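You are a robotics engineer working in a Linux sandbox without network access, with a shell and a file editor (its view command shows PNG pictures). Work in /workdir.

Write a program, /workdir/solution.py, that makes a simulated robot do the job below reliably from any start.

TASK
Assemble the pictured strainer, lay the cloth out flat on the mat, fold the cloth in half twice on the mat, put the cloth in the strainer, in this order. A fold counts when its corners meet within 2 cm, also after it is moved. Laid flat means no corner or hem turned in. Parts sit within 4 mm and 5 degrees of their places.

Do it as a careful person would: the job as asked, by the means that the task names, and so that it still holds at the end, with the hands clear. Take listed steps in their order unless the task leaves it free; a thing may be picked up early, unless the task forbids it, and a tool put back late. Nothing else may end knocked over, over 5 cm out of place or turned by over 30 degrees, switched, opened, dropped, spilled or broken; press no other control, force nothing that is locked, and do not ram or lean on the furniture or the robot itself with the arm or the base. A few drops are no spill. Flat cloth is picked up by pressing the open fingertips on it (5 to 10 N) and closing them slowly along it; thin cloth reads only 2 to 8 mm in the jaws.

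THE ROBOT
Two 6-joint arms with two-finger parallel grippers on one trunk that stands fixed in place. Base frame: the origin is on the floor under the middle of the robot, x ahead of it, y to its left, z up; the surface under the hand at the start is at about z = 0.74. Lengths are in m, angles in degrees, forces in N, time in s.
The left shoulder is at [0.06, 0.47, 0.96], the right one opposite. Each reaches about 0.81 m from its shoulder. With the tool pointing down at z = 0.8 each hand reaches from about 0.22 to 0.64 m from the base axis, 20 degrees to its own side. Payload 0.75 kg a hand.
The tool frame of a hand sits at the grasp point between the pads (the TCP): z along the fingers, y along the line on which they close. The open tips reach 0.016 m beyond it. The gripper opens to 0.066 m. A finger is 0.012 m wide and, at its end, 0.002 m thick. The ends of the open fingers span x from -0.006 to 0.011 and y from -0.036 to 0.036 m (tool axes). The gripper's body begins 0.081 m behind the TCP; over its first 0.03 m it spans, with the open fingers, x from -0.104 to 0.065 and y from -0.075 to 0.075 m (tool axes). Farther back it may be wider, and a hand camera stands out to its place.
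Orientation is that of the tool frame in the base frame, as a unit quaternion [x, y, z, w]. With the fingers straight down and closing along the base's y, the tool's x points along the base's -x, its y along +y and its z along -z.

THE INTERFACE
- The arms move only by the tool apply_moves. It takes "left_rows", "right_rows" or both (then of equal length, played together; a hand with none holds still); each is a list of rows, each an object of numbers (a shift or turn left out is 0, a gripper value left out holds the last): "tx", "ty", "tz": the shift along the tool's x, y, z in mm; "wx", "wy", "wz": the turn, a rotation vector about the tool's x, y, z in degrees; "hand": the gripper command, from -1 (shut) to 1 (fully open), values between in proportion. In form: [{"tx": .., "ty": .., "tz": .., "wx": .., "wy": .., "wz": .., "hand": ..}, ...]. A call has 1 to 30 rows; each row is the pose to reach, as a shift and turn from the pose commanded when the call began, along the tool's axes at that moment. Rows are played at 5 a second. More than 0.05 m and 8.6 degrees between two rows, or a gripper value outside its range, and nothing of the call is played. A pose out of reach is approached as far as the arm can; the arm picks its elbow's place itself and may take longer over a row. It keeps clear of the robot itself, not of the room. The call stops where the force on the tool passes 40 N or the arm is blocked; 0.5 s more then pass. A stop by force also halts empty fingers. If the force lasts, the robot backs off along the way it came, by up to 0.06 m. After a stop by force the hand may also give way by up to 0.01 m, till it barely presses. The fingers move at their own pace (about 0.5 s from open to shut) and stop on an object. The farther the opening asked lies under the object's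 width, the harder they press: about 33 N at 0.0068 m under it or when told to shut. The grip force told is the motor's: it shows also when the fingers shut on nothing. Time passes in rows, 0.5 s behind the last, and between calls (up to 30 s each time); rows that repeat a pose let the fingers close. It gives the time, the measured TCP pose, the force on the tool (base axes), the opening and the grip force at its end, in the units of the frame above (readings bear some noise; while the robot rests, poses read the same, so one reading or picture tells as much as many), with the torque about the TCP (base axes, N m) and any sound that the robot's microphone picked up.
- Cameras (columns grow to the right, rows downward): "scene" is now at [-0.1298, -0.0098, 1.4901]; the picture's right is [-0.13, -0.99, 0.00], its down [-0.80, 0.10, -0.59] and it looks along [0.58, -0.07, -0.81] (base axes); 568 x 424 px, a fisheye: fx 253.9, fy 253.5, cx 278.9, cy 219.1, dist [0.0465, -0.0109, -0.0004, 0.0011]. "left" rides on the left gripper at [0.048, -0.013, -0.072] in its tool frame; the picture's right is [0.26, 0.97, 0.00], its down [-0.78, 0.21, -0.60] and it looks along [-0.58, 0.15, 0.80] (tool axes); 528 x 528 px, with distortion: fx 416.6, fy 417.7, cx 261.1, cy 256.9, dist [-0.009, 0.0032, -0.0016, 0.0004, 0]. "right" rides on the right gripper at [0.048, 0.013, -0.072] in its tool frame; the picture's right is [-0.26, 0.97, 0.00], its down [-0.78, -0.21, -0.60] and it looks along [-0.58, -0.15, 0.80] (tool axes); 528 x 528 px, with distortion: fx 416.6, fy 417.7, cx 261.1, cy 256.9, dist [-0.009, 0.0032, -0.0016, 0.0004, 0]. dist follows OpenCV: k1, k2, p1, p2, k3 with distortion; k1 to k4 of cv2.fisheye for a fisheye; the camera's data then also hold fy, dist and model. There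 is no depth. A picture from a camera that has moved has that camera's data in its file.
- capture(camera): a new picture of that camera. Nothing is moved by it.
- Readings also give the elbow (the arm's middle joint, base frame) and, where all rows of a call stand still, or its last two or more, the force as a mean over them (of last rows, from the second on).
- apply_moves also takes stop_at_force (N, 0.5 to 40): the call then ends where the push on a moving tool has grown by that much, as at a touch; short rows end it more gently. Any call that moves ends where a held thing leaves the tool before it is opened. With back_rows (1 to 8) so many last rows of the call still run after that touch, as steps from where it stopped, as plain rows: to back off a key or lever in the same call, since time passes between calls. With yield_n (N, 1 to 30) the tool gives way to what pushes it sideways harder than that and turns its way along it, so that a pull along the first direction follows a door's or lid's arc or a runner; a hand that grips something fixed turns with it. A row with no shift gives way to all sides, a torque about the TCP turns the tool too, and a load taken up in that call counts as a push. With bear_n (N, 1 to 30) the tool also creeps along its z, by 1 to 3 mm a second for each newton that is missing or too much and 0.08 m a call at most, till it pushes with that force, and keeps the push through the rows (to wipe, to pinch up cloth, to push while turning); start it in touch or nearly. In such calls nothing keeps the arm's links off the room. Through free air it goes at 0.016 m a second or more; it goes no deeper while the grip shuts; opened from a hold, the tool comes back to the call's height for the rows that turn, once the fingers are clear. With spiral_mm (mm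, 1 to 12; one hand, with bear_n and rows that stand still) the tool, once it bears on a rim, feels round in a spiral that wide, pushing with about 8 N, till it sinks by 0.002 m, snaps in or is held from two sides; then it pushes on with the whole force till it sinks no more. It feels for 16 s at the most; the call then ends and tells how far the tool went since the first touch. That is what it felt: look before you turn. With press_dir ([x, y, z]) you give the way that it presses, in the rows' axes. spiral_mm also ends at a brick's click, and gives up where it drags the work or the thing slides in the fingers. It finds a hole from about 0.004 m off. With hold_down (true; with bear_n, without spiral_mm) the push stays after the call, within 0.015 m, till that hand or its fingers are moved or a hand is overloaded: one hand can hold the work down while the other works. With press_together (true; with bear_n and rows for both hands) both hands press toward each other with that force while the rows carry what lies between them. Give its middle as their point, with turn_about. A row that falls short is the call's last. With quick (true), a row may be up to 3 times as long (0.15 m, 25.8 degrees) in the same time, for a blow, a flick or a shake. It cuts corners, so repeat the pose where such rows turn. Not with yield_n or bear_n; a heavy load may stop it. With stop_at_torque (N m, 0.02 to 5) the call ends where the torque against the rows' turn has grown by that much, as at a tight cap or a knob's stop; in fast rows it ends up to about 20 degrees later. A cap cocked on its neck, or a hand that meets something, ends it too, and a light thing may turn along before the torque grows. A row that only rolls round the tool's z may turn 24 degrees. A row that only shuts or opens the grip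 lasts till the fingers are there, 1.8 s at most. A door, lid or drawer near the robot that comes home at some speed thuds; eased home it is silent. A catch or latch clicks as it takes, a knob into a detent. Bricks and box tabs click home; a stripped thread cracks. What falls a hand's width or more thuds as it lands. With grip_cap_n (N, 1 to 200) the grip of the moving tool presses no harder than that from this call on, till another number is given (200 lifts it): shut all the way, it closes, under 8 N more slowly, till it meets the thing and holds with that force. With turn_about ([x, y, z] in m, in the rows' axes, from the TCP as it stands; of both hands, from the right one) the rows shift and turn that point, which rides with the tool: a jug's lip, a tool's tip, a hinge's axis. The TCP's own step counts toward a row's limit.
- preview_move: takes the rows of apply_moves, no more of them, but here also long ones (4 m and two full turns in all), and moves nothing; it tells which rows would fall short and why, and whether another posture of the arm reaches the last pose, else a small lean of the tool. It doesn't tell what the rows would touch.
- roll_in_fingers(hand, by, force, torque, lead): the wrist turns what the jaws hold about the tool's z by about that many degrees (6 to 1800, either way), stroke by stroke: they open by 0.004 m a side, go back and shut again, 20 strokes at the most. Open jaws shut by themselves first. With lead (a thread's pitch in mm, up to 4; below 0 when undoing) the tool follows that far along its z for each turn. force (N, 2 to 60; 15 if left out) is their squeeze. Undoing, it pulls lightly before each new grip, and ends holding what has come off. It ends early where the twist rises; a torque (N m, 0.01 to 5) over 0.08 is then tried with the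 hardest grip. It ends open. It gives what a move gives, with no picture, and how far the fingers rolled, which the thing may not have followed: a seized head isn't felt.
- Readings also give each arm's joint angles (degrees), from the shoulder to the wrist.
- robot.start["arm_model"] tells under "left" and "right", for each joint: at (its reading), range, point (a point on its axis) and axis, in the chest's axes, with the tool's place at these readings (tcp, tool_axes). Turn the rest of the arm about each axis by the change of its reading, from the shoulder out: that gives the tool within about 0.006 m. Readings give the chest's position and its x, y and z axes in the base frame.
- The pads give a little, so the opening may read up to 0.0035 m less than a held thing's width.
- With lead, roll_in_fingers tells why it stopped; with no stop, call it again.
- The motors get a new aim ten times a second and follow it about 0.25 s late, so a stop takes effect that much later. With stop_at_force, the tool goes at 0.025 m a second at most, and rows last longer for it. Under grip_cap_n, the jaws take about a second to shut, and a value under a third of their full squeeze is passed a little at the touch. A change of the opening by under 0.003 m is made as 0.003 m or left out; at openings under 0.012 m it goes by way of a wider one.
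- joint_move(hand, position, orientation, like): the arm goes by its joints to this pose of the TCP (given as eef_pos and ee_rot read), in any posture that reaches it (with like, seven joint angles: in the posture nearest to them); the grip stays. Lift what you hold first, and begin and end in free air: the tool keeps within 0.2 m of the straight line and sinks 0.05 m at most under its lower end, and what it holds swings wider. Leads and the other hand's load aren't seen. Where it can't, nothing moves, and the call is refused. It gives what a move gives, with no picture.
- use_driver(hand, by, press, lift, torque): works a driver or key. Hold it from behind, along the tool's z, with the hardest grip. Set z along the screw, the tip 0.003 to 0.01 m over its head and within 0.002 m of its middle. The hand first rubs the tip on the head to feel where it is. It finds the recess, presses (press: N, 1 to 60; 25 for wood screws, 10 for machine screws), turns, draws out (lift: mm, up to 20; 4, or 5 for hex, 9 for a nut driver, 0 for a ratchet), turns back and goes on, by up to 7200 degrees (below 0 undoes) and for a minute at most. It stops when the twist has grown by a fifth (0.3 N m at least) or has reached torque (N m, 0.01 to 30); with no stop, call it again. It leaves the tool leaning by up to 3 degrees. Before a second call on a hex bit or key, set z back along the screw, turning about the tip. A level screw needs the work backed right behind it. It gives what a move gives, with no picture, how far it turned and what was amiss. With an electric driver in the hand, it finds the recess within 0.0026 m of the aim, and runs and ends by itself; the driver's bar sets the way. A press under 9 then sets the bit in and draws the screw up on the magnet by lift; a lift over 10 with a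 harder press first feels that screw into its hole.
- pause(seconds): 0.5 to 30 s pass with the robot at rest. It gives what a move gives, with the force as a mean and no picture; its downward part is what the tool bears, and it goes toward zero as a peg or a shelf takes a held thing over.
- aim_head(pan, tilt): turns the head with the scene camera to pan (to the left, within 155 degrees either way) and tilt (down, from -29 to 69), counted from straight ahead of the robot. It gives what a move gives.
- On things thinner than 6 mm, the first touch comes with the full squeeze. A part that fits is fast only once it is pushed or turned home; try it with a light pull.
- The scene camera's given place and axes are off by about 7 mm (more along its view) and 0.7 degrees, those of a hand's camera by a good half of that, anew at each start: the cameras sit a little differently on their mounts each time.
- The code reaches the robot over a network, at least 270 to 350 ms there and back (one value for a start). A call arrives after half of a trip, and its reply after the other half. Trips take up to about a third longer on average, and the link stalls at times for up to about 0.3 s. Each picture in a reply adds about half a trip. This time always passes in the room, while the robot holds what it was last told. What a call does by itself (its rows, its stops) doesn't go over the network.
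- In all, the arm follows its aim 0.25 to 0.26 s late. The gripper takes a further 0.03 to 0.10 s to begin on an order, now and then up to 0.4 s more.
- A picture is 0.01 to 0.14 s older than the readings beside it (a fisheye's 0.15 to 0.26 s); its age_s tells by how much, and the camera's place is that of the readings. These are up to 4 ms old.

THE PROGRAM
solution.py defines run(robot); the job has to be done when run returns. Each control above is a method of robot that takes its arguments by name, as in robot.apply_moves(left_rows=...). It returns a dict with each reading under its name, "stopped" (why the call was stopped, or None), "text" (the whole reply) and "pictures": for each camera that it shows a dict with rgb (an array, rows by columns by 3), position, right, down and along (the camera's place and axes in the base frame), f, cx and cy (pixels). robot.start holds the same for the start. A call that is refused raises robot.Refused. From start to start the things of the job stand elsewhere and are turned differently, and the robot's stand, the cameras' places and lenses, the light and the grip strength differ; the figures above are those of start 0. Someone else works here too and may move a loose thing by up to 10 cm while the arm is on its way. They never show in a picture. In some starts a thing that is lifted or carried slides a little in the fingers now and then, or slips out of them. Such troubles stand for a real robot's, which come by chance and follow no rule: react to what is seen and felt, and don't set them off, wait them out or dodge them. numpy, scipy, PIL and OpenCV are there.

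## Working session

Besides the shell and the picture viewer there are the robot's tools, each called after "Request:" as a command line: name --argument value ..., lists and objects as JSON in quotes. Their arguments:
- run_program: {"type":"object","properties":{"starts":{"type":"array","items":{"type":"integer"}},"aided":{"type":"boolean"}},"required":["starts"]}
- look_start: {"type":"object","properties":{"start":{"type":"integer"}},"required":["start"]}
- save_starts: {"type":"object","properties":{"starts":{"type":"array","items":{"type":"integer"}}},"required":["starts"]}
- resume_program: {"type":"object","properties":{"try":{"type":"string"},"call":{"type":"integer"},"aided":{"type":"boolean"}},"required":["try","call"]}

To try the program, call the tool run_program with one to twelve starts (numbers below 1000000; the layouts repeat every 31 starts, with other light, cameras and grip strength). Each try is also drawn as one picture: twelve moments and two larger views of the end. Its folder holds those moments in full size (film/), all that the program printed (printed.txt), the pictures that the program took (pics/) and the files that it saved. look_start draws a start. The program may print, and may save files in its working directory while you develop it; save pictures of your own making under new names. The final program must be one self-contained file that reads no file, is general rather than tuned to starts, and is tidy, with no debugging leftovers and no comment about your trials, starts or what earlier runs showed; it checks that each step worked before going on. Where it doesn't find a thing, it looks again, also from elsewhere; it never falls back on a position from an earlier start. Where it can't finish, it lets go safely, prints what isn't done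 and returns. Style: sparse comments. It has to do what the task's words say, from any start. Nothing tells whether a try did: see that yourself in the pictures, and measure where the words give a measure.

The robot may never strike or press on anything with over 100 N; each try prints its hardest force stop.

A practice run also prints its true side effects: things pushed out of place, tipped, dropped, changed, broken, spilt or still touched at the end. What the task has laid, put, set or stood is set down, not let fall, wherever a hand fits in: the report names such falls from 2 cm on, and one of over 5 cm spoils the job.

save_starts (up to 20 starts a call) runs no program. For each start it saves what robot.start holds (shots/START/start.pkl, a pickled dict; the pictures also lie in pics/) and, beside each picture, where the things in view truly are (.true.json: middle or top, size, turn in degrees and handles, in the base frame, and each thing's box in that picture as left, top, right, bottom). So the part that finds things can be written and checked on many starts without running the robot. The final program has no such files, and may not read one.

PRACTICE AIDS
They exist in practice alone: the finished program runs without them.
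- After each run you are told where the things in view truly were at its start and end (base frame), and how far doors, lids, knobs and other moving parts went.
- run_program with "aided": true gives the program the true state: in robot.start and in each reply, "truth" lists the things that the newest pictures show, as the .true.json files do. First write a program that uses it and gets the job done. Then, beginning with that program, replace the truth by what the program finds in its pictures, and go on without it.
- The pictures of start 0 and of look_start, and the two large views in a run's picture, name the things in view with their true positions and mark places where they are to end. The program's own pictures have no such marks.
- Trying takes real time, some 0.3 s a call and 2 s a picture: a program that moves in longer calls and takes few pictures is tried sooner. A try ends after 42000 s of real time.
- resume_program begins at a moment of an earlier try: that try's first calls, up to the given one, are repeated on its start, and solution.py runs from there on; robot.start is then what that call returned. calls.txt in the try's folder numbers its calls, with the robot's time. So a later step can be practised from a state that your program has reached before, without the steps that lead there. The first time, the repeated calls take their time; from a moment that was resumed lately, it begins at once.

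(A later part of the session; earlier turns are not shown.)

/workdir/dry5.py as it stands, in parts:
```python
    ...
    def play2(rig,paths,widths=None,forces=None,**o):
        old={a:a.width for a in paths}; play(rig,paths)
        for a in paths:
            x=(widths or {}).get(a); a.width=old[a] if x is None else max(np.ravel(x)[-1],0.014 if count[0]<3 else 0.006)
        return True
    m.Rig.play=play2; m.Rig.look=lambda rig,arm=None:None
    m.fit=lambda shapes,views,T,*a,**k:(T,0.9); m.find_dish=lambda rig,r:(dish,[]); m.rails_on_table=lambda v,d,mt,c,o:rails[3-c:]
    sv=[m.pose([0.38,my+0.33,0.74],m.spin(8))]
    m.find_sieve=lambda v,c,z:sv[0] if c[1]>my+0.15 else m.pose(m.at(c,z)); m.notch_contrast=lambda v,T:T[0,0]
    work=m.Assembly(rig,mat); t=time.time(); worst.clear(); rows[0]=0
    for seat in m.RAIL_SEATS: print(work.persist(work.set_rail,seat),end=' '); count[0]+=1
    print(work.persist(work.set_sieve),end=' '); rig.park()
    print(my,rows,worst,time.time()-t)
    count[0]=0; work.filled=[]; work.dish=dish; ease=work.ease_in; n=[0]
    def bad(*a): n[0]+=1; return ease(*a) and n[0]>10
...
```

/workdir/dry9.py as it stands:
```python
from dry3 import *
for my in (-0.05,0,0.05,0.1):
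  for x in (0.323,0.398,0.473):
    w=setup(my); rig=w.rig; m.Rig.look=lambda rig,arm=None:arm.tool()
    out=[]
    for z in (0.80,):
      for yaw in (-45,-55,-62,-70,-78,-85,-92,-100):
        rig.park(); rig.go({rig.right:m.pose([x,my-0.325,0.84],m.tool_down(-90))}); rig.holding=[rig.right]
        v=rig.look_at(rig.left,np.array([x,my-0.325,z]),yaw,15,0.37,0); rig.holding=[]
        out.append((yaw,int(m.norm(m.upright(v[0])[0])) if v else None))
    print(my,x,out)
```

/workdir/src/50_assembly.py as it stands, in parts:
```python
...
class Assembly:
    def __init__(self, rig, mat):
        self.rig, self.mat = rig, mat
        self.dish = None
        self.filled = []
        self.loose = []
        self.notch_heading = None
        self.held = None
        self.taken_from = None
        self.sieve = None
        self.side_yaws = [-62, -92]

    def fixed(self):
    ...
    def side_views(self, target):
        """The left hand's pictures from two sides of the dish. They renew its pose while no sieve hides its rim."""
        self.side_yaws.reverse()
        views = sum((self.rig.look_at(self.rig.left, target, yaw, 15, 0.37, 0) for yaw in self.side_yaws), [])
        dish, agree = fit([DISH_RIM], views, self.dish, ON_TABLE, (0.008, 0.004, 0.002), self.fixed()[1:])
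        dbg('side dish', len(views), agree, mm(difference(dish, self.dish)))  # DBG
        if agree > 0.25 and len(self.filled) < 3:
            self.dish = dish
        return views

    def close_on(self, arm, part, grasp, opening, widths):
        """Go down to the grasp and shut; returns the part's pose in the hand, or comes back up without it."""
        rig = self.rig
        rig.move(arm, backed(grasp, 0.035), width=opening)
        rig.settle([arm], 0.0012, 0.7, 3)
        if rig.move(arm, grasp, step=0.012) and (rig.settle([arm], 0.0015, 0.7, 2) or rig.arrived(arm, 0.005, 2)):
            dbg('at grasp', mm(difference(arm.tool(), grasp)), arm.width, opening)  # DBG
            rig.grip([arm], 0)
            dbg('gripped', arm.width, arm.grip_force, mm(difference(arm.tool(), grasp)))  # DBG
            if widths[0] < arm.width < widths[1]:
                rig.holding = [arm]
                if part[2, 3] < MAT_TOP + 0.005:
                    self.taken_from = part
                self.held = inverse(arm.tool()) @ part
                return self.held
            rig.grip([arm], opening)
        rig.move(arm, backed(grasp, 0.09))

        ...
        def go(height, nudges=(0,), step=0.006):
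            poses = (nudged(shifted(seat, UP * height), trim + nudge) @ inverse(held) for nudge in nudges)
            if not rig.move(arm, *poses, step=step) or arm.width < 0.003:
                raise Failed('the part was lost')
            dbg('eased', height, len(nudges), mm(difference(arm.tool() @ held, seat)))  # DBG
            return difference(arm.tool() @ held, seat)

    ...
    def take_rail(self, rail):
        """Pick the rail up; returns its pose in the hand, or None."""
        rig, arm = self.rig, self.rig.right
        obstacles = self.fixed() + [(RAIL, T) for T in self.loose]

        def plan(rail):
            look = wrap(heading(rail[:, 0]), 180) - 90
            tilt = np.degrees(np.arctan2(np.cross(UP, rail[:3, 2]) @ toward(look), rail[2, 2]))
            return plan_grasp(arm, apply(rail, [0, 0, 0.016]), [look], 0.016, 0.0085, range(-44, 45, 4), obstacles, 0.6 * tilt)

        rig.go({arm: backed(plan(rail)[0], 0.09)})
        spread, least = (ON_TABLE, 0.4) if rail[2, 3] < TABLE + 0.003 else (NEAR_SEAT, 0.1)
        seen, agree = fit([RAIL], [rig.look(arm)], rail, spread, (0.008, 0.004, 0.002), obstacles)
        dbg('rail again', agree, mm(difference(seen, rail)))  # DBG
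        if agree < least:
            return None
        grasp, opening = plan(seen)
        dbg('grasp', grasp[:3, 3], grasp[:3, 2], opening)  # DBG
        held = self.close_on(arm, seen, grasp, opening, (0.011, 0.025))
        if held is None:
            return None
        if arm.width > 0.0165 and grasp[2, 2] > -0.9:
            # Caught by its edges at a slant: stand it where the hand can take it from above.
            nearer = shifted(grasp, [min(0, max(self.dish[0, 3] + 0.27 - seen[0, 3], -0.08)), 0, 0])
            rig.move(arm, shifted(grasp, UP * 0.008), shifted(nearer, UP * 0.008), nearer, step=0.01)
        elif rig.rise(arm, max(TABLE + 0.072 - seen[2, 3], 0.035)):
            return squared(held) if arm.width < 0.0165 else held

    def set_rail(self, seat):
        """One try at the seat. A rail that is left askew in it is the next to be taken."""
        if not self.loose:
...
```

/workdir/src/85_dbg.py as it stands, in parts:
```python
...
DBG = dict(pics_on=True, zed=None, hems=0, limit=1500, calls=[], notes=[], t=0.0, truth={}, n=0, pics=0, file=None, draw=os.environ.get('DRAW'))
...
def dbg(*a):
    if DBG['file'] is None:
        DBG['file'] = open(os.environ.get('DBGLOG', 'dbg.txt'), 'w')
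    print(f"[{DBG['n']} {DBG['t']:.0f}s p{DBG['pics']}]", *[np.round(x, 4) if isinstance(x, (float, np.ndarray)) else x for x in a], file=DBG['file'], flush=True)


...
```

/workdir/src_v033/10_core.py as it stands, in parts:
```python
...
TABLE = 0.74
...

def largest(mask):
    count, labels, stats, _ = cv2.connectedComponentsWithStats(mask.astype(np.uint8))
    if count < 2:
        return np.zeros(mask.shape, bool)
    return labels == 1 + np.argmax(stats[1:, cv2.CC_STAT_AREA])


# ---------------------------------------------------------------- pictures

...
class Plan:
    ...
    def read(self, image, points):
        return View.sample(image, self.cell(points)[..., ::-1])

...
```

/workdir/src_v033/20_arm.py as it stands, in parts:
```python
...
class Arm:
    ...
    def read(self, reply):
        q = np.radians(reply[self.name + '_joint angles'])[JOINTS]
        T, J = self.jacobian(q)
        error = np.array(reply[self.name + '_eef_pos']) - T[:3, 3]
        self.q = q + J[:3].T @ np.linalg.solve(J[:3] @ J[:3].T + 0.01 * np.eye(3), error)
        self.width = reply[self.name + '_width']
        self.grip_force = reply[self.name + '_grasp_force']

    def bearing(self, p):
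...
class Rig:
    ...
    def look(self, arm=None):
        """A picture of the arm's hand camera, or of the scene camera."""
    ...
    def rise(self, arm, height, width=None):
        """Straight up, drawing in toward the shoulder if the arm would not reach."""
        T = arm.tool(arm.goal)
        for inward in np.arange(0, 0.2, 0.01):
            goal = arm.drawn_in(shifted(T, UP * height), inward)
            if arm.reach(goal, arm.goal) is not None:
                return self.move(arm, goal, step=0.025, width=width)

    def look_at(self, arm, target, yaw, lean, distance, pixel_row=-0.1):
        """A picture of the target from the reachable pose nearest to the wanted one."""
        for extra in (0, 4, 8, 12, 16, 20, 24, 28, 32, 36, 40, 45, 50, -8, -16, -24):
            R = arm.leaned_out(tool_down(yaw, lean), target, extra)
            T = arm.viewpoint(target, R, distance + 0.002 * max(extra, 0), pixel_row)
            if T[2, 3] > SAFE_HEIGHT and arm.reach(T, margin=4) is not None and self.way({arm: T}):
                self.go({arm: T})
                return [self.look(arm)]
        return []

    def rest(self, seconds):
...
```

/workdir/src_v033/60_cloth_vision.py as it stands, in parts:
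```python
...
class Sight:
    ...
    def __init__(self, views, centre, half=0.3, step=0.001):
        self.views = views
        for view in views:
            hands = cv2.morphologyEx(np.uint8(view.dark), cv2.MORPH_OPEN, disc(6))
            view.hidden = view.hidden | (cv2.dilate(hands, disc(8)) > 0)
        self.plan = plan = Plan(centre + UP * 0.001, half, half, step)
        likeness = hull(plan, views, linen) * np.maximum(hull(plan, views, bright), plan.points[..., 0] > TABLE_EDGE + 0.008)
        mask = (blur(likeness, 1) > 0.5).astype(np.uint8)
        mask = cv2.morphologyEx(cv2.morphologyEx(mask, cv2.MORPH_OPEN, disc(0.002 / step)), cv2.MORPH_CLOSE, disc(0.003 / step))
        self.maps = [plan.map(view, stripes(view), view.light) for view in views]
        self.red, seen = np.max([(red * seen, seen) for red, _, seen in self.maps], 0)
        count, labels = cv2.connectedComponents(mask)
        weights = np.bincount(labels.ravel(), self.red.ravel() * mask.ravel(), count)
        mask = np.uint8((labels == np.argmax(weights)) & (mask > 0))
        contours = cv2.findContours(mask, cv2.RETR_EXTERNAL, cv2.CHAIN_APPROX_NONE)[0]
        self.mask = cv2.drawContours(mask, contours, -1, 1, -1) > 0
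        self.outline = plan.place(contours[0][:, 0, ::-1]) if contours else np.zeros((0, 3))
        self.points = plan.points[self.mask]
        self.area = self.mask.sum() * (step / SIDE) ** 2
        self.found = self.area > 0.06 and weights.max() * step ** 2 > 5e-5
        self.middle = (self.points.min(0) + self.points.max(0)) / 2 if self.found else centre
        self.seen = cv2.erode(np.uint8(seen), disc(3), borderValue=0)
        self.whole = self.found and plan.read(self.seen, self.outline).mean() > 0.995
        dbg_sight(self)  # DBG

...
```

```bash
cd /workdir && cp -r src src_v034 && python3 - <<'EOF'
import re
def sub(path, old, new):
    s=open(path).read(); assert s.count(old)==1,(path,old,s.count(old)); open(path,'w').write(s.replace(old,new))
sub('src/20_arm.py','''    def look_at(self, arm, target, yaw, lean, distance, pixel_row=-0.1):
        """A picture of the target from the reachable pose nearest to the wanted one."""
        for extra''','''    def vantage(self, arm, target, yaw, lean, distance, pixel_row):
        """The reachable pose nearest to the wanted one from which the hand camera sees the target, or None."""
        for extra''')
sub('src/20_arm.py','''                self.go({arm: T})
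                return [self.look(arm)]
        return []
''','''                return T

    def look_at(self, arm, target, yaw, lean, distance, pixel_row=-0.1):
        """A list with the picture from that vantage, if there is one."""
        T = self.vantage(arm, target, yaw, lean, distance, pixel_row)
        if T is None:
            return []
        self.go({arm: T})
        return [self.look(arm)]
''')
sub('src/20_arm.py','''        self.grip_force = reply[self.name + '_grasp_force']
''','')
sub('src/50_assembly.py','''dbg('gripped', arm.width, arm.grip_force, ''','''dbg('gripped', arm.width, ''')
sub('src/50_assembly.py','''        self.side_yaws = [-62, -92]
''','''        self.side_turns = [0, -30]
''')
sub('src/50_assembly.py','''        self.side_yaws.reverse()
        views = sum((self.rig.look_at(self.rig.left, target, yaw, 15, 0.37, 0) for yaw in self.side_yaws), [])
''','''        rig = self.rig
        yaw = next((yaw for yaw in (-62, -70, -78) if rig.vantage(rig.left, target, yaw, 15, 0.37, 0) is not None), -86)
        self.side_turns.reverse()
        views = sum((rig.look_at(rig.left, target, yaw + turned, 15, 0.37, 0) for turned in self.side_turns), [])
''')
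sub('src/50_assembly.py','''nearer, step=0.01)
        elif rig.rise(arm, max(TABLE + 0.072 - seen[2, 3], 0.035)):
''','''nearer, step=0.01)
            dbg('stood nearer', arm.width)  # DBG
            if not 0.011 < arm.width < 0.0165:
                return None
        if rig.rise(arm, max(TABLE + 0.072 - seen[2, 3], 0.035)):
''')
sub('src/10_core.py','''def largest(mask):
    count, labels, stats, _ = cv2.connectedComponentsWithStats(mask.astype(np.uint8))
    if count < 2:
        return np.zeros(mask.shape, bool)
    return labels == 1 + np.argmax(stats[1:, cv2.CC_STAT_AREA])


''','')
sub('src/60_cloth_vision.py','''        self.views = views
''','''        self.views = views  # DBG
''')
EOF
grep -n "grip_force\|largest" src/*.py dry*.py | head; python3 build.py exp/e2.py && cat dry5.py | head -60; grep -n "rail again\|grasp \|gripped\|stood\|held" runs/034_start13/dbg.txt | head -20
```

```text
"""dry5.py: the assembly on an ideal robot with made-up sightings"""
from dry3 import *
import glob
for my in (-0.1,-0.05,0.1,0.15):
    w=setup(my); rig=w.rig; mat=w.mat; dish=m.pose([0.398,my-0.325,0.74])
    rails=[m.pose([x,-0.36,0.74],m.spin(a)) for x,a in((0.56,3),(0.66,-5),(0.75,4))]; count=[0]
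    def play2(rig,paths,widths=None,forces=None,**o):
        old={a:a.width for a in paths}; play(rig,paths)
        for a in paths:
            x=(widths or {}).get(a); a.width=old[a] if x is None else max(np.ravel(x)[-1],0.014 if count[0]<3 else 0.006)
        return True
    m.Rig.play=play2; m.Rig.look=lambda rig,arm=None:None
    m.fit=lambda shapes,views,T,*a,**k:(T,0.9); m.find_dish=lambda rig,r:(dish,[]); m.rails_on_table=lambda v,d,mt,c,o:rails[3-c:]
    sv=[m.pose([0.38,my+0.33,0.74],m.spin(8))]
    m.find_sieve=lambda v,c,z:sv[0] if c[1]>my+0.15 else m.pose(m.at(c,z)); m.notch_contrast=lambda v,T:T[0,0]
    work=m.Assembly(rig,mat); t=time.time(); worst.clear(); rows[0]=0
    for seat in m.RAIL_SEATS: print(work.persist(work.set_rail,seat),end=' '); count[0]+=1
    print(work.persist(work.set_sieve),end=' '); rig.park()
    print(my,rows,worst,time.time()-t)
    count[0]=0; work.filled=[]; work.dish=dish; ease=work.ease_in; n=[0]
    def bad(*a): n[0]+=1; return ease(*a) and n[0]>10
    work.ease_in=bad; work.persist(work.set_rail,m.RAIL_SEATS[0]); print('retries',n)
16:[50 112s p22] rail again 1.0 [ 0.2  0.8 -0.   0.   0.   0. ]
17:[50 112s p22] grasp [ 0.5645 -0.3317  0.7635] [ 0. -0. -1.] 0.028
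18:[57 121s p22] at grasp [-0.3  0.5 -0.3  0.   0.1 -0.1] 0.028 0.028
19:[58 123s p22] gripped 0.0151 20.7 [ 0.6  0.7 -0.4  0.1 -0.  -0.1]
21:[64 132s p24] held 0.9776 [ 0.1 -0.2  0.  -0.1 -0.5 -0. ]
32:[82 157s p27] rail again 1.0 [ 0.4  0.6 -0.   0.  -0.   0. ]
33:[82 157s p27] grasp [ 0.6594 -0.2681  0.7633] [ 0.2065  0.105  -0.9728] 0.031
34:[89 166s p27] at grasp [-2.  -0.5 -3.5 -0.2  0.4  0. ] 0.0311 0.031
35:[90 167s p27] gripped 0.0151 21.3 [-2.1 -0.4 -3.7 -0.2  0.3  0. ]
37:[96 176s p29] held 0.8776 [-0.1 -0.5  1.8 -0.   0.1  0.2]
48:[114 202s p32] rail again 0.8947 [ 0.4  0.4 -0.   0.  -0.  -0.1]
49:[114 202s p32] grasp [ 0.7297 -0.2975  0.7621] [ 0.5859  0.0474 -0.809 ] 0.0343
50:[121 212s p32] at grasp [ 2.1  0.4  2.4  0.1 -0.5  0. ] 0.0339 0.0343
51:[122 213s p32] gripped 0.0213 21.1 [ 1.3 -0.2  0.8 -0.2 -0.4 -0.2]
67:[144 265s p39] rail again 0.0 [0. 0. 0. 0. 0. 0.]
83:[161 309s p46] rail again 0.0 [ 0.6  0.1 -0.2  0.1  0.9  0.2]
87:[173 340s p51] rail again 0.1579 [-0.  22.3 -0.   0.  -0.   0.2]
103:[191 385s p58] rail again 0.381 [ 6.3  0.9 -2.7  0.5 -3.4 -0. ]
104:[191 385s p58] grasp [ 0.2688 -0.4386  0.8063] [-0.1729 -0.0004 -0.9849] 0.028
105:[196 393s p58] at grasp [-0.9  0.3 -0.  -0.3  0.2  0.2] 0.028 0.028
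```

```bash
cd /workdir && python3 dry5.py 2>&1 | tail -12; python3 dry9.py 2>&1 | tail -12
```

```text
True True True True -0.1 [488] {'jump': np.float64(0.3317166802031912), 'gap': np.float64(0.062420072090149)} 1.710052490234375
retries [11]
True True True True -0.05 [475] {'jump': np.float64(0.32394636330091897), 'gap': np.float64(0.03857578263146581)} 1.7004611492156982
retries [11]
True True True True 0.1 [459] {'jump': np.float64(0.273442557330013), 'gap': np.float64(0.016736937532235176)} 1.663358211517334
retries [11]
True True True True 0.15 [469] {'jump': np.float64(0.2505101272245094), 'gap': np.float64(0.008127875698730412)} 1.6618986129760742
retries [11]
-0.05 0.323 [(-45, None), (-55, None), (-62, None), (-70, None), (-78, 22), (-85, 22), (-92, 22), (-100, 22)]
-0.05 0.398 [(-45, None), (-55, None), (-62, 26), (-70, 26), (-78, 26), (-85, 26), (-92, 26), (-100, 25)]
-0.05 0.473 [(-45, None), (-55, 30), (-62, 30), (-70, 26), (-78, 26), (-85, 30), (-92, 30), (-100, 33)]
0 0.323 [(-45, None), (-55, None), (-62, None), (-70, 18), (-78, 18), (-85, 18), (-92, 18), (-100, 18)]
0 0.398 [(-45, None), (-55, 22), (-62, 22), (-70, 18), (-78, 18), (-85, 18), (-92, 22), (-100, 22)]
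0 0.473 [(-45, 26), (-55, 26), (-62, 22), (-70, 22), (-78, 22), (-85, 22), (-92, 26), (-100, 29)]
0.05 0.323 [(-45, None), (-55, None), (-62, None), (-70, 14), (-78, 14), (-85, 14), (-92, 14), (-100, 14)]
0.05 0.398 [(-45, 18), (-55, 18), (-62, 14), (-70, 15), (-78, 14), (-85, 14), (-92, 14), (-100, 18)]
0.05 0.473 [(-45, 22), (-55, 18), (-62, 18), (-70, 18), (-78, 18), (-85, 18), (-92, 22), (-100, 21)]
0.1 0.323 [(-45, None), (-55, None), (-62, 7), (-70, 15), (-78, 15), (-85, 14), (-92, 14), (-100, 14)]
0.1 0.398 [(-45, 14), (-55, 14), (-62, 14), (-70, 15), (-78, 14), (-85, 14), (-92, 14), (-100, 14)]
0.1 0.473 [(-45, 18), (-55, 15), (-62, 15), (-70, 15), (-78, 14), (-85, 14), (-92, 18), (-100, 18)]
```

Request:
run_program --starts '[0,3,5,9,12,13,14,15]' --aided true

```text
start 0: the program ran to its end; ended at 416 s after 240 calls; force stops 0; side effects: none; picture: runs/035_start0/film.png
truly, at the start (base frame, m): bearer rail middle [0.568, -0.399, 0.757], turned -91.0 degrees; bearer rail middle [0.756, -0.447, 0.757], turned -93.0 degrees; bearer rail middle [0.659, -0.173, 0.757], turned -86.0 degrees; strainer middle [0.387, 0.274, 0.758], turned -86.0 degrees; cloth middle [0.605, 0.208, 0.757], its own corners [[0.647, 0.301, 0.741], [0.632, 0.202, 0.741], [0.604, 0.084, 0.748], [0.618, 0.283, 0.747]], 27% lying open; mat top [0.453, -0.05, 0.744], turned 90.0 degrees; strain sieve top [0.387, 0.274, 0.751], turned -86.0 degrees; stoneware dish middle [0.398, -0.375, 0.765], turned -90.0 degrees
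truly, at the end (base frame, m): bearer rail middle [0.323, -0.374, 0.791], turned -90.0 degrees; bearer rail middle [0.473, -0.374, 0.791], turned -90.0 degrees; bearer rail middle [0.398, -0.375, 0.791], turned -90.0 degrees; strainer middle [0.399, -0.374, 0.809], turned -90.0 degrees; cloth middle [0.605, 0.208, 0.757], its own corners [[0.647, 0.301, 0.741], [0.632, 0.202, 0.741], [0.604, 0.084, 0.748], [0.618, 0.283, 0.747]], 27% lying open; mat top [0.453, -0.05, 0.744], turned 90.0 degrees; strain sieve top [0.399, -0.374, 0.802], turned -90.0 degrees; stoneware dish middle [0.398, -0.375, 0.765], turned -90.0 degrees

start 3: the program ran to its end; ended at 391 s after 230 calls; force stops 0; side effects: none; picture: runs/035_start3/film.png
truly, at the start (base frame, m): bearer rail middle [0.552, -0.363, 0.757], turned -89.0 degrees; bearer rail middle [0.601, -0.381, 0.757], turned -90.0 degrees; bearer rail middle [0.692, -0.368, 0.757], turned -91.0 degrees; strainer middle [0.378, 0.307, 0.758], turned 7.0 degrees; cloth middle [0.599, 0.244, 0.757], its own corners [[0.668, 0.329, 0.741], [0.64, 0.242, 0.741], [0.576, 0.154, 0.741], [0.602, 0.232, 0.781]], 29% lying open; mat top [0.453, -0.05, 0.744], turned 90.0 degrees; strain sieve top [0.378, 0.307, 0.751], turned 7.0 degrees
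truly, at the end (base frame, m): bearer rail middle [0.323, -0.374, 0.791], turned -90.0 degrees; bearer rail middle [0.398, -0.375, 0.791], turned -90.0 degrees; bearer rail middle [0.473, -0.375, 0.791], turned -90.0 degrees; strainer middle [0.398, -0.375, 0.809], turned -90.0 degrees; cloth middle [0.599, 0.244, 0.757], its own corners [[0.668, 0.329, 0.741], [0.64, 0.242, 0.741], [0.576, 0.154, 0.741], [0.602, 0.232, 0.781]], 29% lying open; mat top [0.453, -0.05, 0.744], turned 90.0 degrees; strain sieve top [0.398, -0.375, 0.802], turned -90.0 degrees; stoneware dish middle [0.399, -0.375, 0.765], turned -90.0 degrees

start 5: the program ran to its end; ended at 639 s after 424 calls; force stops 0; side effects: none; picture: runs/035_start5/film.png
truly, at the start (base frame, m): bearer rail middle [0.554, -0.361, 0.757], turned -89.0 degrees; bearer rail middle [0.635, -0.387, 0.757], turned -93.0 degrees; bearer rail middle [0.71, -0.41, 0.757], turned 96.0 degrees; strainer middle [0.372, 0.295, 0.758], turned -94.0 degrees; cloth middle [0.617, 0.239, 0.763], its own corners [[0.661, 0.328, 0.741], [0.643, 0.229, 0.741], [0.601, 0.123, 0.746], [0.646, 0.312, 0.765]], 22% lying open; mat top [0.453, -0.05, 0.744], turned 90.0 degrees; strain sieve top [0.372, 0.295, 0.751], turned -94.0 degrees; stoneware dish middle [0.398, -0.375, 0.765], turned -90.0 degrees
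truly, at the end (base frame, m): bearer rail middle [0.323, -0.374, 0.791], turned -90.0 degrees; bearer rail middle [0.398, -0.372, 0.795], turned -90.0 degrees; bearer rail middle [0.71, -0.41, 0.757], turned 96.0 degrees; strainer middle [0.372, 0.295, 0.758], turned -94.0 degrees; cloth middle [0.617, 0.239, 0.763], its own corners [[0.661, 0.328, 0.741], [0.643, 0.229, 0.741], [0.601, 0.123, 0.746], [0.646, 0.312, 0.765]], 22% lying open; mat top [0.453, -0.05, 0.744], turned 90.0 degrees; strain sieve top [0.372, 0.295, 0.751], turned -94.0 degrees; stoneware dish middle [0.398, -0.375, 0.765], turned -90.0 degrees
FAILED a rail could not be set into its notches

start 9: the program ran to its end; ended at 396 s after 247 calls; force stops 0; side effects: none; picture: runs/035_start9/film.png
truly, at the start (base frame, m): bearer rail middle [0.545, -0.376, 0.757], turned -92.0 degrees; bearer rail middle [0.601, -0.354, 0.757], turned -83.0 degrees; bearer rail middle [0.679, -0.311, 0.757], turned 91.0 degrees; strainer middle [0.392, 0.32, 0.758], turned -93.0 degrees; cloth middle [0.601, 0.298, 0.757], its own corners [[0.647, 0.389, 0.741], [0.63, 0.29, 0.741], [0.591, 0.186, 0.766], [0.613, 0.357, 0.742]], 27% lying open; mat top [0.453, 0.0, 0.744], turned 90.0 degrees; strain sieve top [0.392, 0.32, 0.751], turned -93.0 degrees
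truly, at the end (base frame, m): bearer rail middle [0.321, -0.324, 0.791], turned -91.0 degrees; bearer rail middle [0.396, -0.326, 0.791], turned -90.0 degrees; bearer rail middle [0.471, -0.325, 0.791], turned 89.0 degrees; strainer middle [0.395, -0.325, 0.809], turned -91.0 degrees; cloth middle [0.601, 0.298, 0.757], its own corners [[0.647, 0.389, 0.741], [0.63, 0.29, 0.741], [0.591, 0.186, 0.766], [0.613, 0.357, 0.742]], 27% lying open; mat top [0.453, 0.0, 0.744], turned 90.0 degrees; strain sieve top [0.395, -0.325, 0.802], turned -91.0 degrees; stoneware dish middle [0.396, -0.325, 0.765], turned -90.0 degrees

start 12: the program ran to its end; ended at 294 s after 186 calls; force stops 0; side effects: none; picture: runs/035_start12/film.png
truly, at the start (base frame, m): bearer rail middle [0.56, -0.265, 0.757], turned -93.0 degrees; bearer rail middle [0.609, -0.264, 0.757], turned -89.0 degrees; bearer rail middle [0.651, -0.279, 0.757], turned -91.0 degrees; strainer middle [0.383, 0.339, 0.758], turned -87.0 degrees; cloth middle [0.575, 0.386, 0.759], its own corners [[0.629, 0.476, 0.741], [0.616, 0.379, 0.741], [0.563, 0.301, 0.741], [0.611, 0.422, 0.762]], 26% lying open; mat top [0.453, 0.05, 0.744], turned 90.0 degrees; strain sieve top [0.383, 0.339, 0.751], turned -87.0 degrees; stoneware dish middle [0.398, -0.275, 0.765], turned -90.0 degrees
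truly, at the end (base frame, m): bearer rail middle [0.324, -0.274, 0.791], turned -90.0 degrees; bearer rail middle [0.399, -0.274, 0.791], turned -90.0 degrees; bearer rail middle [0.474, -0.274, 0.791], turned -90.0 degrees; strainer middle [0.399, -0.275, 0.809], turned -90.0 degrees; cloth middle [0.575, 0.386, 0.759], its own corners [[0.629, 0.476, 0.741], [0.616, 0.379, 0.741], [0.563, 0.301, 0.741], [0.611, 0.422, 0.762]], 26% lying open; mat top [0.453, 0.05, 0.744], turned 90.0 degrees; strain sieve top [0.399, -0.275, 0.802], turned -90.0 degrees; stoneware dish middle [0.398, -0.275, 0.765], turned -90.0 degrees

start 13: the program ran to its end; ended at 389 s after 224 calls; force stops 0; side effects: none; picture: runs/035_start13/film.png
truly, at the start (base frame, m): bearer rail middle [0.658, -0.268, 0.757], turned -90.0 degrees; bearer rail middle [0.562, -0.332, 0.757], turned -94.0 degrees; bearer rail middle [0.731, -0.298, 0.757], turned -85.0 degrees; strainer middle [0.388, 0.343, 0.758], turned -87.0 degrees; cloth middle [0.601, 0.319, 0.76], its own corners [[0.666, 0.402, 0.741], [0.634, 0.314, 0.741], [0.578, 0.258, 0.741], [0.609, 0.376, 0.766]], 25% lying open; mat top [0.453, 0.05, 0.744], turned 90.0 degrees; strain sieve top [0.388, 0.343, 0.751], turned -87.0 degrees
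truly, at the end (base frame, m): bearer rail middle [0.397, -0.275, 0.791], turned -90.0 degrees; bearer rail middle [0.323, -0.274, 0.791], turned -90.0 degrees; bearer rail middle [0.474, -0.274, 0.791], turned -90.0 degrees; strainer middle [0.398, -0.275, 0.809], turned -90.0 degrees; cloth middle [0.601, 0.319, 0.76], its own corners [[0.666, 0.402, 0.741], [0.634, 0.314, 0.741], [0.578, 0.258, 0.741], [0.609, 0.376, 0.766]], 25% lying open; mat top [0.453, 0.05, 0.744], turned 90.0 degrees; strain sieve top [0.398, -0.275, 0.802], turned -90.0 degrees; stoneware dish middle [0.398, -0.275, 0.765], turned -90.0 degrees

start 14: the program ran to its end; ended at 418 s after 253 calls; force stops 0; side effects: none; picture: runs/035_start14/film.png
truly, at the start (base frame, m): bearer rail middle [0.566, -0.297, 0.757], turned -89.0 degrees; bearer rail middle [0.612, -0.285, 0.757], turned -88.0 degrees; bearer rail middle [0.657, -0.26, 0.757], turned -87.0 degrees; strainer middle [0.379, 0.383, 0.758], turned 1.0 degrees; cloth middle [0.571, 0.336, 0.757], its own corners [[0.643, 0.421, 0.741], [0.642, 0.331, 0.744], [0.532, 0.228, 0.742], [0.58, 0.382, 0.762]], 27% lying open; mat top [0.453, 0.05, 0.744], turned 90.0 degrees; strain sieve top [0.379, 0.383, 0.751], turned 1.0 degrees
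truly, at the end (base frame, m): bearer rail middle [0.324, -0.274, 0.791], turned -90.0 degrees; bearer rail middle [0.399, -0.276, 0.791], turned -90.0 degrees; bearer rail middle [0.473, -0.275, 0.791], turned -90.0 degrees; strainer middle [0.399, -0.274, 0.809], turned -90.0 degrees; cloth middle [0.571, 0.336, 0.757], its own corners [[0.643, 0.421, 0.741], [0.642, 0.331, 0.744], [0.532, 0.228, 0.742], [0.58, 0.382, 0.762]], 27% lying open; mat top [0.453, 0.05, 0.744], turned 90.0 degrees; strain sieve top [0.399, -0.274, 0.802], turned -90.0 degrees; stoneware dish middle [0.398, -0.275, 0.765], turned -90.0 degrees

start 15: the program ran to its end; ended at 320 s after 187 calls; force stops 0; side effects: none; picture: runs/035_start15/film.png
truly, at the start (base frame, m): bearer rail middle [0.557, -0.347, 0.757], turned -93.0 degrees; bearer rail middle [0.614, -0.312, 0.757], turned -91.0 degrees; bearer rail middle [0.648, -0.32, 0.757], turned -90.0 degrees; strainer middle [0.375, 0.356, 0.758], turned -86.0 degrees; cloth middle [0.566, 0.329, 0.757], its own corners [[0.644, 0.415, 0.741], [0.633, 0.318, 0.746], [0.521, 0.264, 0.741], [0.547, 0.348, 0.784]], 30% lying open; mat top [0.453, 0.0, 0.744], turned 90.0 degrees; strain sieve top [0.375, 0.356, 0.751], turned -86.0 degrees; stoneware dish middle [0.398, -0.325, 0.765], turned -90.0 degrees
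truly, at the end (base frame, m): bearer rail middle [0.323, -0.325, 0.791], turned -90.0 degrees; bearer rail middle [0.398, -0.324, 0.791], turned -90.0 degrees; bearer rail middle [0.473, -0.324, 0.791], turned -90.0 degrees; strainer middle [0.398, -0.325, 0.809], turned -90.0 degrees; cloth middle [0.564, 0.329, 0.756], its own corners [[0.644, 0.415, 0.741], [0.633, 0.318, 0.746], [0.521, 0.264, 0.741], [0.52, 0.35, 0.775]], 32% lying open; mat top [0.453, 0.0, 0.744], turned 90.0 degrees; strain sieve top [0.398, -0.325, 0.802], turned -90.0 degrees; stoneware dish middle [0.398, -0.325, 0.765], turned -90.0 degrees
```

```bash
cd /workdir; grep -v "calib\|errors" runs/035_start5/dbg.txt | cut -c1-150 | sed -n 8,110p; for s in 0 3 9 12 13 14 15; do echo == $s; grep "inspect\|GAVE\|STOP\|stood\|TROUB" runs/035_start$s/dbg.txt | cut -c1-130; done
```

```text
[51 114s p22] rail again 0.973 [ 0.1 -1.  -0.   0.   0.  -0. ]
[51 114s p22] grasp [ 0.5545 -0.3697  0.7635] [-0.0697 -0.001  -0.9976] 0.0291
[55 120s p22] at grasp [ 0.4 -0.9 -0.8 -0.  -0.1  0.2] 0.0291 0.0291
[56 121s p22] gripped 0.0154 [-0.5 -1.  -1.1 -0.1  0.2  0.2]
[62 130s p24] side dish 2 0.7596 [-0.5  1.1 -0.   0.  -0.  -0.2]
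[62 130s p24] held 0.6684 [ 0.9 -0.8 -1.4  0.1 -0.6  0.1]
[63 132s p24] eased 0.023 1 [ 0.5 -1.1 21.  -0.1  0.3 -0. ]
[64 133s p24] eased 0.0195 1 [-0.2 -0.4 19.9 -0.2  0.4 -0. ]
[65 134s p24] eased 0.016 1 [-0.   0.4 16.4  0.1 -0.3 -0.1]
[66 135s p24] eased 0.013 1 [ 0.5  0.6 13.9  0.1 -0.4 -0. ]
[67 136s p24] eased 0.0105 1 [ 0.5  0.8 11.5  0.2 -0.3  0.3]
[68 138s p24] eased 0.0055 1 [-0.3 -0.2  5.9  0.1 -0.3  0.1]
[69 139s p24] eased 0.0009 1 [-0.3 -0.1  3.3  0.1 -0.3  0.1]
[70 142s p24] eased 0.0003 4 [-0.5 -0.   1.9  0.3 -0.8 -0.2]
[71 143s p24] eased -0.001 1 [-0.3 -0.1  1.8  0.2 -0.7 -0.1]
[72 146s p24] eased -0.0012 4 [ 0.8  0.5  1.4  0.4 -1.  -0.3]
[73 147s p24] eased -0.001 1 [ 0.5  0.5  1.5  0.4 -1.  -0.3]
[74 150s p24] eased -0.0015 4 [-1.5 -2.1  1.3  0.2 -0.7 -0.2]
[81 158s p26] side dish 2 0.9406 [-0.2  0.2 -0.   0.  -0.   0.1]
[81 158s p26] inspect 0.8108 [-1.9 -1.7  2.3 -1.8  0.5 -0.4] 0.0074
[84 163s p27] rail again 1.0 [ 0.2 -0.5  1.5 -0.1  0.3 -0.1]
[84 163s p27] grasp [ 0.3206 -0.3806  0.8013] [-0.0079  0.0002 -1.    ] 0.028
[90 171s p27] at grasp [ 0.   0.4 -0.6 -0.   0.1 -0.1] 0.0282 0.028
[91 172s p27] gripped 0.015 [-0.1  0.4 -0.8  0.   0.1 -0.1]
[97 179s p29] side dish 2 0.7143 [ 0.2  0.  -0.   0.  -0.  -0. ]
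[97 179s p29] held 0.6988 [ 1.  -0.4 -1.8  0.  -0.3  0. ]
[98 181s p29] eased 0.023 1 [-0.  -1.1 22.2 -0.   0.4  0.1]
[99 182s p29] eased 0.0195 1 [ 0.1  0.1 19.8 -0.1  0.2 -0.1]
[100 183s p29] eased 0.016 1 [-0.9  0.1 16.3 -0.1 -0.2  0.1]
[101 184s p29] eased 0.013 1 [-1.   0.1 13.  -0.1 -0.4 -0.1]
[102 186s p29] eased 0.0105 1 [-2.1 -0.2  9.8 -0.1  0.1  0.1]
[103 187s p29] eased 0.0055 1 [-1.2 -0.2  8.6 -0.1  0.1  0. ]
[104 189s p29] eased 0.0056 4 [ 0.2  1.7  4.9  0.1 -0.3  0. ]
[105 191s p29] eased -0.0001 1 [ 1.   1.4  0.9  0.  -0.5  0.1]
[112 199s p31] side dish 2 0.8505 [ 0.  0. -0.  0. -0.  0.]
[112 199s p31] inspect 0.8767 [ 0.2  2.4  2.2 -1.5  0.6  0.1] 0.0067
[115 203s p32] rail again 1.0 [-0.2 -0.6  1.5 -0.4  0.3 -0.1]
[115 203s p32] grasp [ 0.3227 -0.3766  0.8012] [-0.0088  0.0001 -1.    ] 0.028
[119 209s p32] at grasp [ 0.2  0.7 -0.2  0.2 -0.1  0.3] 0.0282 0.028
[120 210s p32] gripped 0.015 [-0.2  0.5 -0.7  0.1 -0.   0.3]
[126 217s p34] side dish 2 0.6796 [-0.2 -0.1 -0.   0.  -0.  -0.1]
[126 217s p34] held 0.7733 [ 1.1 -0.7 -1.8  0.2 -0.2  0.2]
[127 220s p34] eased 0.023 1 [ 1.9  0.5 21.7  0.   0.3  0. ]
[128 221s p34] eased 0.0195 1 [ 1.6 -0.  19.7 -0.   0.1 -0. ]
[129 222s p34] eased 0.016 1 [ 0.3 -0.1 16.2 -0.   0.1 -0.1]
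[130 223s p34] eased 0.013 1 [-1.2  0.3 13.3 -0.1 -0.2  0.3]
[131 224s p34] eased 0.0105 1 [-1.   0.5 11.  -0.  -0.2  0.1]
[132 225s p34] eased 0.0055 1 [-0.3  0.3  6.2  0.1 -0.1 -0.2]
[133 226s p34] eased 0.0012 1 [-0.3 -0.1  5.3 -0.  -0.  -0.1]
[134 229s p34] eased 0.0023 4 [ 0.2 -0.4  2.5  0.1 -0.4 -0.1]
[135 230s p34] eased -0.001 1 [ 0.3 -0.6  1.4  0.  -0.4 -0.1]
[142 238s p36] side dish 2 0.8713 [-0.   0.2 -0.   0.  -0.   0. ]
[142 238s p36] inspect 0.8378 [-0.7 -0.1  1.9 -1.6  0.4  0.3] 0.0057
[145 242s p37] rail again 0.991 [-0.4 -0.3  1.8 -0.2  0.8 -0.2]
[145 242s p37] grasp [ 0.3215 -0.3786  0.8012] [-0.0121  0.0001 -0.9999] 0.028
[149 248s p37] at grasp [ 0.8  0.1 -0.1  0.2  0.2 -0.2] 0.0282 0.028
[150 250s p37] gripped 0.015 [ 1.4  0.1 -1.   0.1  0.  -0.1]
[156 257s p39] side dish 2 0.7222 [ 0.  -0.2 -0.   0.  -0.  -0. ]
[156 257s p39] held 0.7556 [ 0.9 -0.6 -1.5 -0.1 -0.3  0.1]
[157 259s p39] eased 0.023 1 [ 0.3 -0.2 23.   0.2  0.   0.1]
[158 260s p39] eased 0.0195 1 [ 0.3 -0.1 18.4 -0.3 -0.1 -0.2]
[159 261s p39] eased 0.016 1 [-0.8  0.7 16.  -0.   0.2  0.1]
[160 262s p39] eased 0.013 1 [ 0.2  0.  14.1  0.1  0.1  0.1]
[161 263s p39] eased 0.0105 1 [ 0.1  0.  11.1  0.1  0.1 -0. ]
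[162 264s p39] eased 0.0055 1 [ 1.  -0.7  6.1  0.1  0.1  0. ]
[163 265s p39] eased 0.0011 1 [ 0.7 -0.6  2.   0.1  0.1 -0.1]
[164 266s p39] eased -0.001 1 [ 0.8 -0.6  1.8  0.1  0.1  0. ]
[165 269s p39] eased -0.0012 4 [ 0.4 -0.5  1.6  0.2 -0.   0. ]
[166 270s p39] eased -0.001 1 [ 1.3 -0.2  1.8  0.2 -0.1  0. ]
[167 274s p39] eased -0.0012 4 [ 1.   0.1  1.6  0.1 -0.1 -0.2]
[168 275s p39] eased -0.001 1 [ 0.9  0.1  1.7  0.1 -0.1 -0.2]
[169 278s p39] eased -0.0013 4 [ 0.3 -0.8 -0.8  0.1  0.2 -0.3]
[176 286s p41] side dish 2 0.898 [ 0.1 -0.  -0.   0.  -0.  -0. ]
[176 286s p41] inspect 0.9296 [-0.1 -0.1 -1.8  0.3  0.5  0.2] 0.0028
[179 292s p42] rail again 1.0 [-0.5 -0.6 -0.   0.   0.  -0. ]
[179 292s p42] grasp [ 0.6342 -0.3963  0.7635] [ 0. -0. -1.] 0.028
[193 312s p44] dish 0.8546925 1.0 [ 0.3976 -0.3813  0.74  ] -0.5522 [{'name': 'stoneware dish', 'centre': [0.398, -0.375, 0.765], 'size': [0.24, 0.24,
[197 322s p46] rail 0.99976486 0.9703 [ 0.6347 -0.3957  0.74  ] -3.1217
[197 322s p46] rail 0.99794245 0.9597 [ 0.7093 -0.4202  0.74  ] 5.7265
[197 322s p46] true rails [([0.323, -0.374, 0.791], -90.0), ([0.635, -0.387, 0.757], -93.0), ([0.71, -0.41, 0.757], 96.0)]
[200 334s p47] rail again 1.0 [-0.4 -0.7 -0.   0.   0.   0. ]
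[200 334s p47] grasp [ 0.6343 -0.3964  0.7635] [ 0. -0. -1.] 0.028
[207 343s p47] at grasp [-0.2 -0.7 -1.5 -0.1  0.  -0. ] 0.0282 0.028
[208 344s p47] gripped 0.015 [-0.4 -0.4 -1.7 -0.1  0.  -0. ]
[214 353s p49] side dish 2 0.7609 [-0.4  1.3 -0.   0.  -0.  -0.2]
[214 353s p49] held 0.8909 [ 1.3 -0.4 -2.3  0.2 -0.3  0.3]
[215 356s p49] eased 0.023 1 [-0.  -1.5 23.1 -0.  -0.  -0. ]
[216 357s p49] eased 0.0195 1 [-0.2  0.8 20.   0.  -0.1 -0.2]
[217 358s p49] eased 0.016 1 [-1.3  0.6 14.7 -0.2  0.4  0.2]
[218 359s p49] eased 0.013 1 [-0.5  0.6 12.3 -0.1  0.3  0.5]
[219 360s p49] eased 0.0105 1 [-0.2  0.1 10.3 -0.   0.4  0.2]
[220 361s p49] eased 0.0055 1 [ 1.8  0.2  6.3  0.1 -0.3 -0.6]
[221 362s p49] eased 0.0013 1 [ 1.6 -0.   5.1  0.  -0.2 -0.6]
[222 365s p49] eased 0.0021 4 [ 3.  -0.1  4.5  0.  -0.3 -0.6]
[223 366s p49] eased -0.0005 1 [ 3.2 -0.1  4.3  0.  -0.4 -0.6]
[224 369s p49] eased 0.0013 4 [ 1.5 -0.4  0.4 -0.1  0.2 -0.3]
[231 377s p51] side dish 2 0.7789 [-0.3  0.5 -0.   0.  -0.  -0.1]
[231 377s p51] inspect 0.8657 [ 2.3  0.4  1.3 -1.5 -2.5  0.5] 0.0062
[234 382s p52] rail again 1.0 [-1.2 -1.5  1.5 -0.7  1.8 -0.2]
[234 382s p52] grasp [ 0.3978 -0.3801  0.8003] [ 0.0072 -0.0001 -1.    ] 0.028
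[240 390s p52] at grasp [ 0.7 -1.2 -0.3  0.  -0.1 -0.1] 0.0282 0.028
[241 391s p52] gripped 0.015 [-0.2 -0.9 -0.6 -0.  -0.  -0.2]
[247 398s p54] side dish 2 0.7128 [ 0.8 -0.3 -0.   0.  -0.   0.1]
== 0
[78 148s p26] inspect 0.9306 [-0.6  1.1  0.5  0.1  1.3  0.3] 0.0018
[109 191s p31] inspect 0.9219 [ 0.8 -0.3 -0.1  0.1 -2.6  0.3] 0.0017
[120 208s p32] stood nearer 0.0213
[160 274s p41] inspect 0.9138 [ 1.2 -0.3 -0.4  0.  -2.4  0. ] 0.0016
[238 410s p62] inspect 0.6982 [ 0.8  1.1  0.2 -0.1  0.1  0.2] 0.002
== 3
[85 164s p26] inspect 0.8571 [-0.1  2.2  3.8 -2.3  0.4 -0.3] 0.0099
[118 210s p31] inspect 0.9306 [-0.8  0.5 -0.4 -0.1  0.9 -0.1] 0.0013
[146 249s p36] inspect 0.913 [ 0.5 -1.4 -1.  -0.1 -2.7  0.2] 0.0025
[177 292s p41] inspect 0.9242 [ 0.  -0.2 -0.4  0.1 -2.4  0.1] 0.0018
[228 385s p50] inspect 0.5666 [-0.2 -0.9 -0.7  0.   0.3 -0.1] 0.0018
== 9
[97 182s p31] inspect 1.0 [ 0.3 -0.6 -0.7  0.  -0.9  0.1] 0.0012
[129 224s p36] inspect 0.9828 [ 0.4 -1.7 -0.4  0.2 -2.7  0.2] 0.0025
[160 264s p41] inspect 0.9818 [ 0.8  0.6 -0.2  0.2 -2.9  0.2] 0.0017
[214 353s p50] inspect 0.8782 [ 2.3  0.3  6.9  1.6 -2.8 -0.2] 0.0154
[245 389s p57] inspect 0.8007 [-0.6 -1.8  0.4  0.2 -0.2 -0.3] 0.0029
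== 12
[78 140s p26] inspect 0.9855 [ 1.6  0.2 -0.2  0.1 -2.6  0.1] 0.002
[108 178s p31] inspect 0.9851 [ 1.2  0.8 -0.4  0.1 -2.1  0.3] 0.0021
[137 214s p36] inspect 1.0 [ 1.8  0.9 -0.7  0.1 -2.7 -0. ] 0.0024
[184 288s p45] inspect 0.8745 [ 1.2  0.1  0.2 -0.1  0.  -0.3] 0.002
== 13
[78 148s p26] inspect 1.0 [ 1.1  0.8 -1.   0.2 -3.2 -0.2] 0.0024
[108 191s p31] inspect 1.0 [ 0.  -0.4 -0.3  0.2 -2.6  0.1] 0.0019
[118 208s p32] stood nearer 0.021
[159 276s p41] inspect 0.9857 [ 1.6  1.6 -0.3  0.3 -2.9  0.2] 0.0028
[222 383s p53] inspect 0.8609 [-0.7 -0.5 -0.4  0.  -0.  -0.1] 0.0012
== 14
[76 144s p26] inspect 1.0 [ 1.   0.9 -0.7  0.3 -3.2  0.4] 0.0029
[107 188s p31] inspect 0.9853 [ 0.7 -2.1 -1.5  0.1 -2.5  0.2] 0.0032
[135 227s p36] inspect 1.0 [ 1.1 -0.3 -1.2  0.2 -2.7  0.3] 0.0026
[186 319s p45] inspect 0.9213 [-1.  -0.2  2.8  2.  -0.1  0.2] 0.0069
[218 368s p50] inspect 0.9365 [ 1.7  1.8  6.3  1.7 -2.8 -0. ] 0.0149
[251 411s p57] inspect 0.9419 [ 0.8  0.7 -0.7  0.1 -0.  -0.2] 0.0017
== 15
[78 148s p26] inspect 0.9526 [ 1.4 -1.2 -1.1  0.1 -2.5 -0.1] 0.0024
[104 185s p31] inspect 1.0 [ 0.7  0.3 -0.3  0.1 -3.   0. ] 0.0015
[134 227s p36] inspect 0.942 [ 0.6  0.6 -0.7  0.1 -2.4 -0.1] 0.0018
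[185 313s p45] inspect 0.8414 [ 0.5  0.1 -0.2 -0.1 -0.   0.1] 0.0007
```

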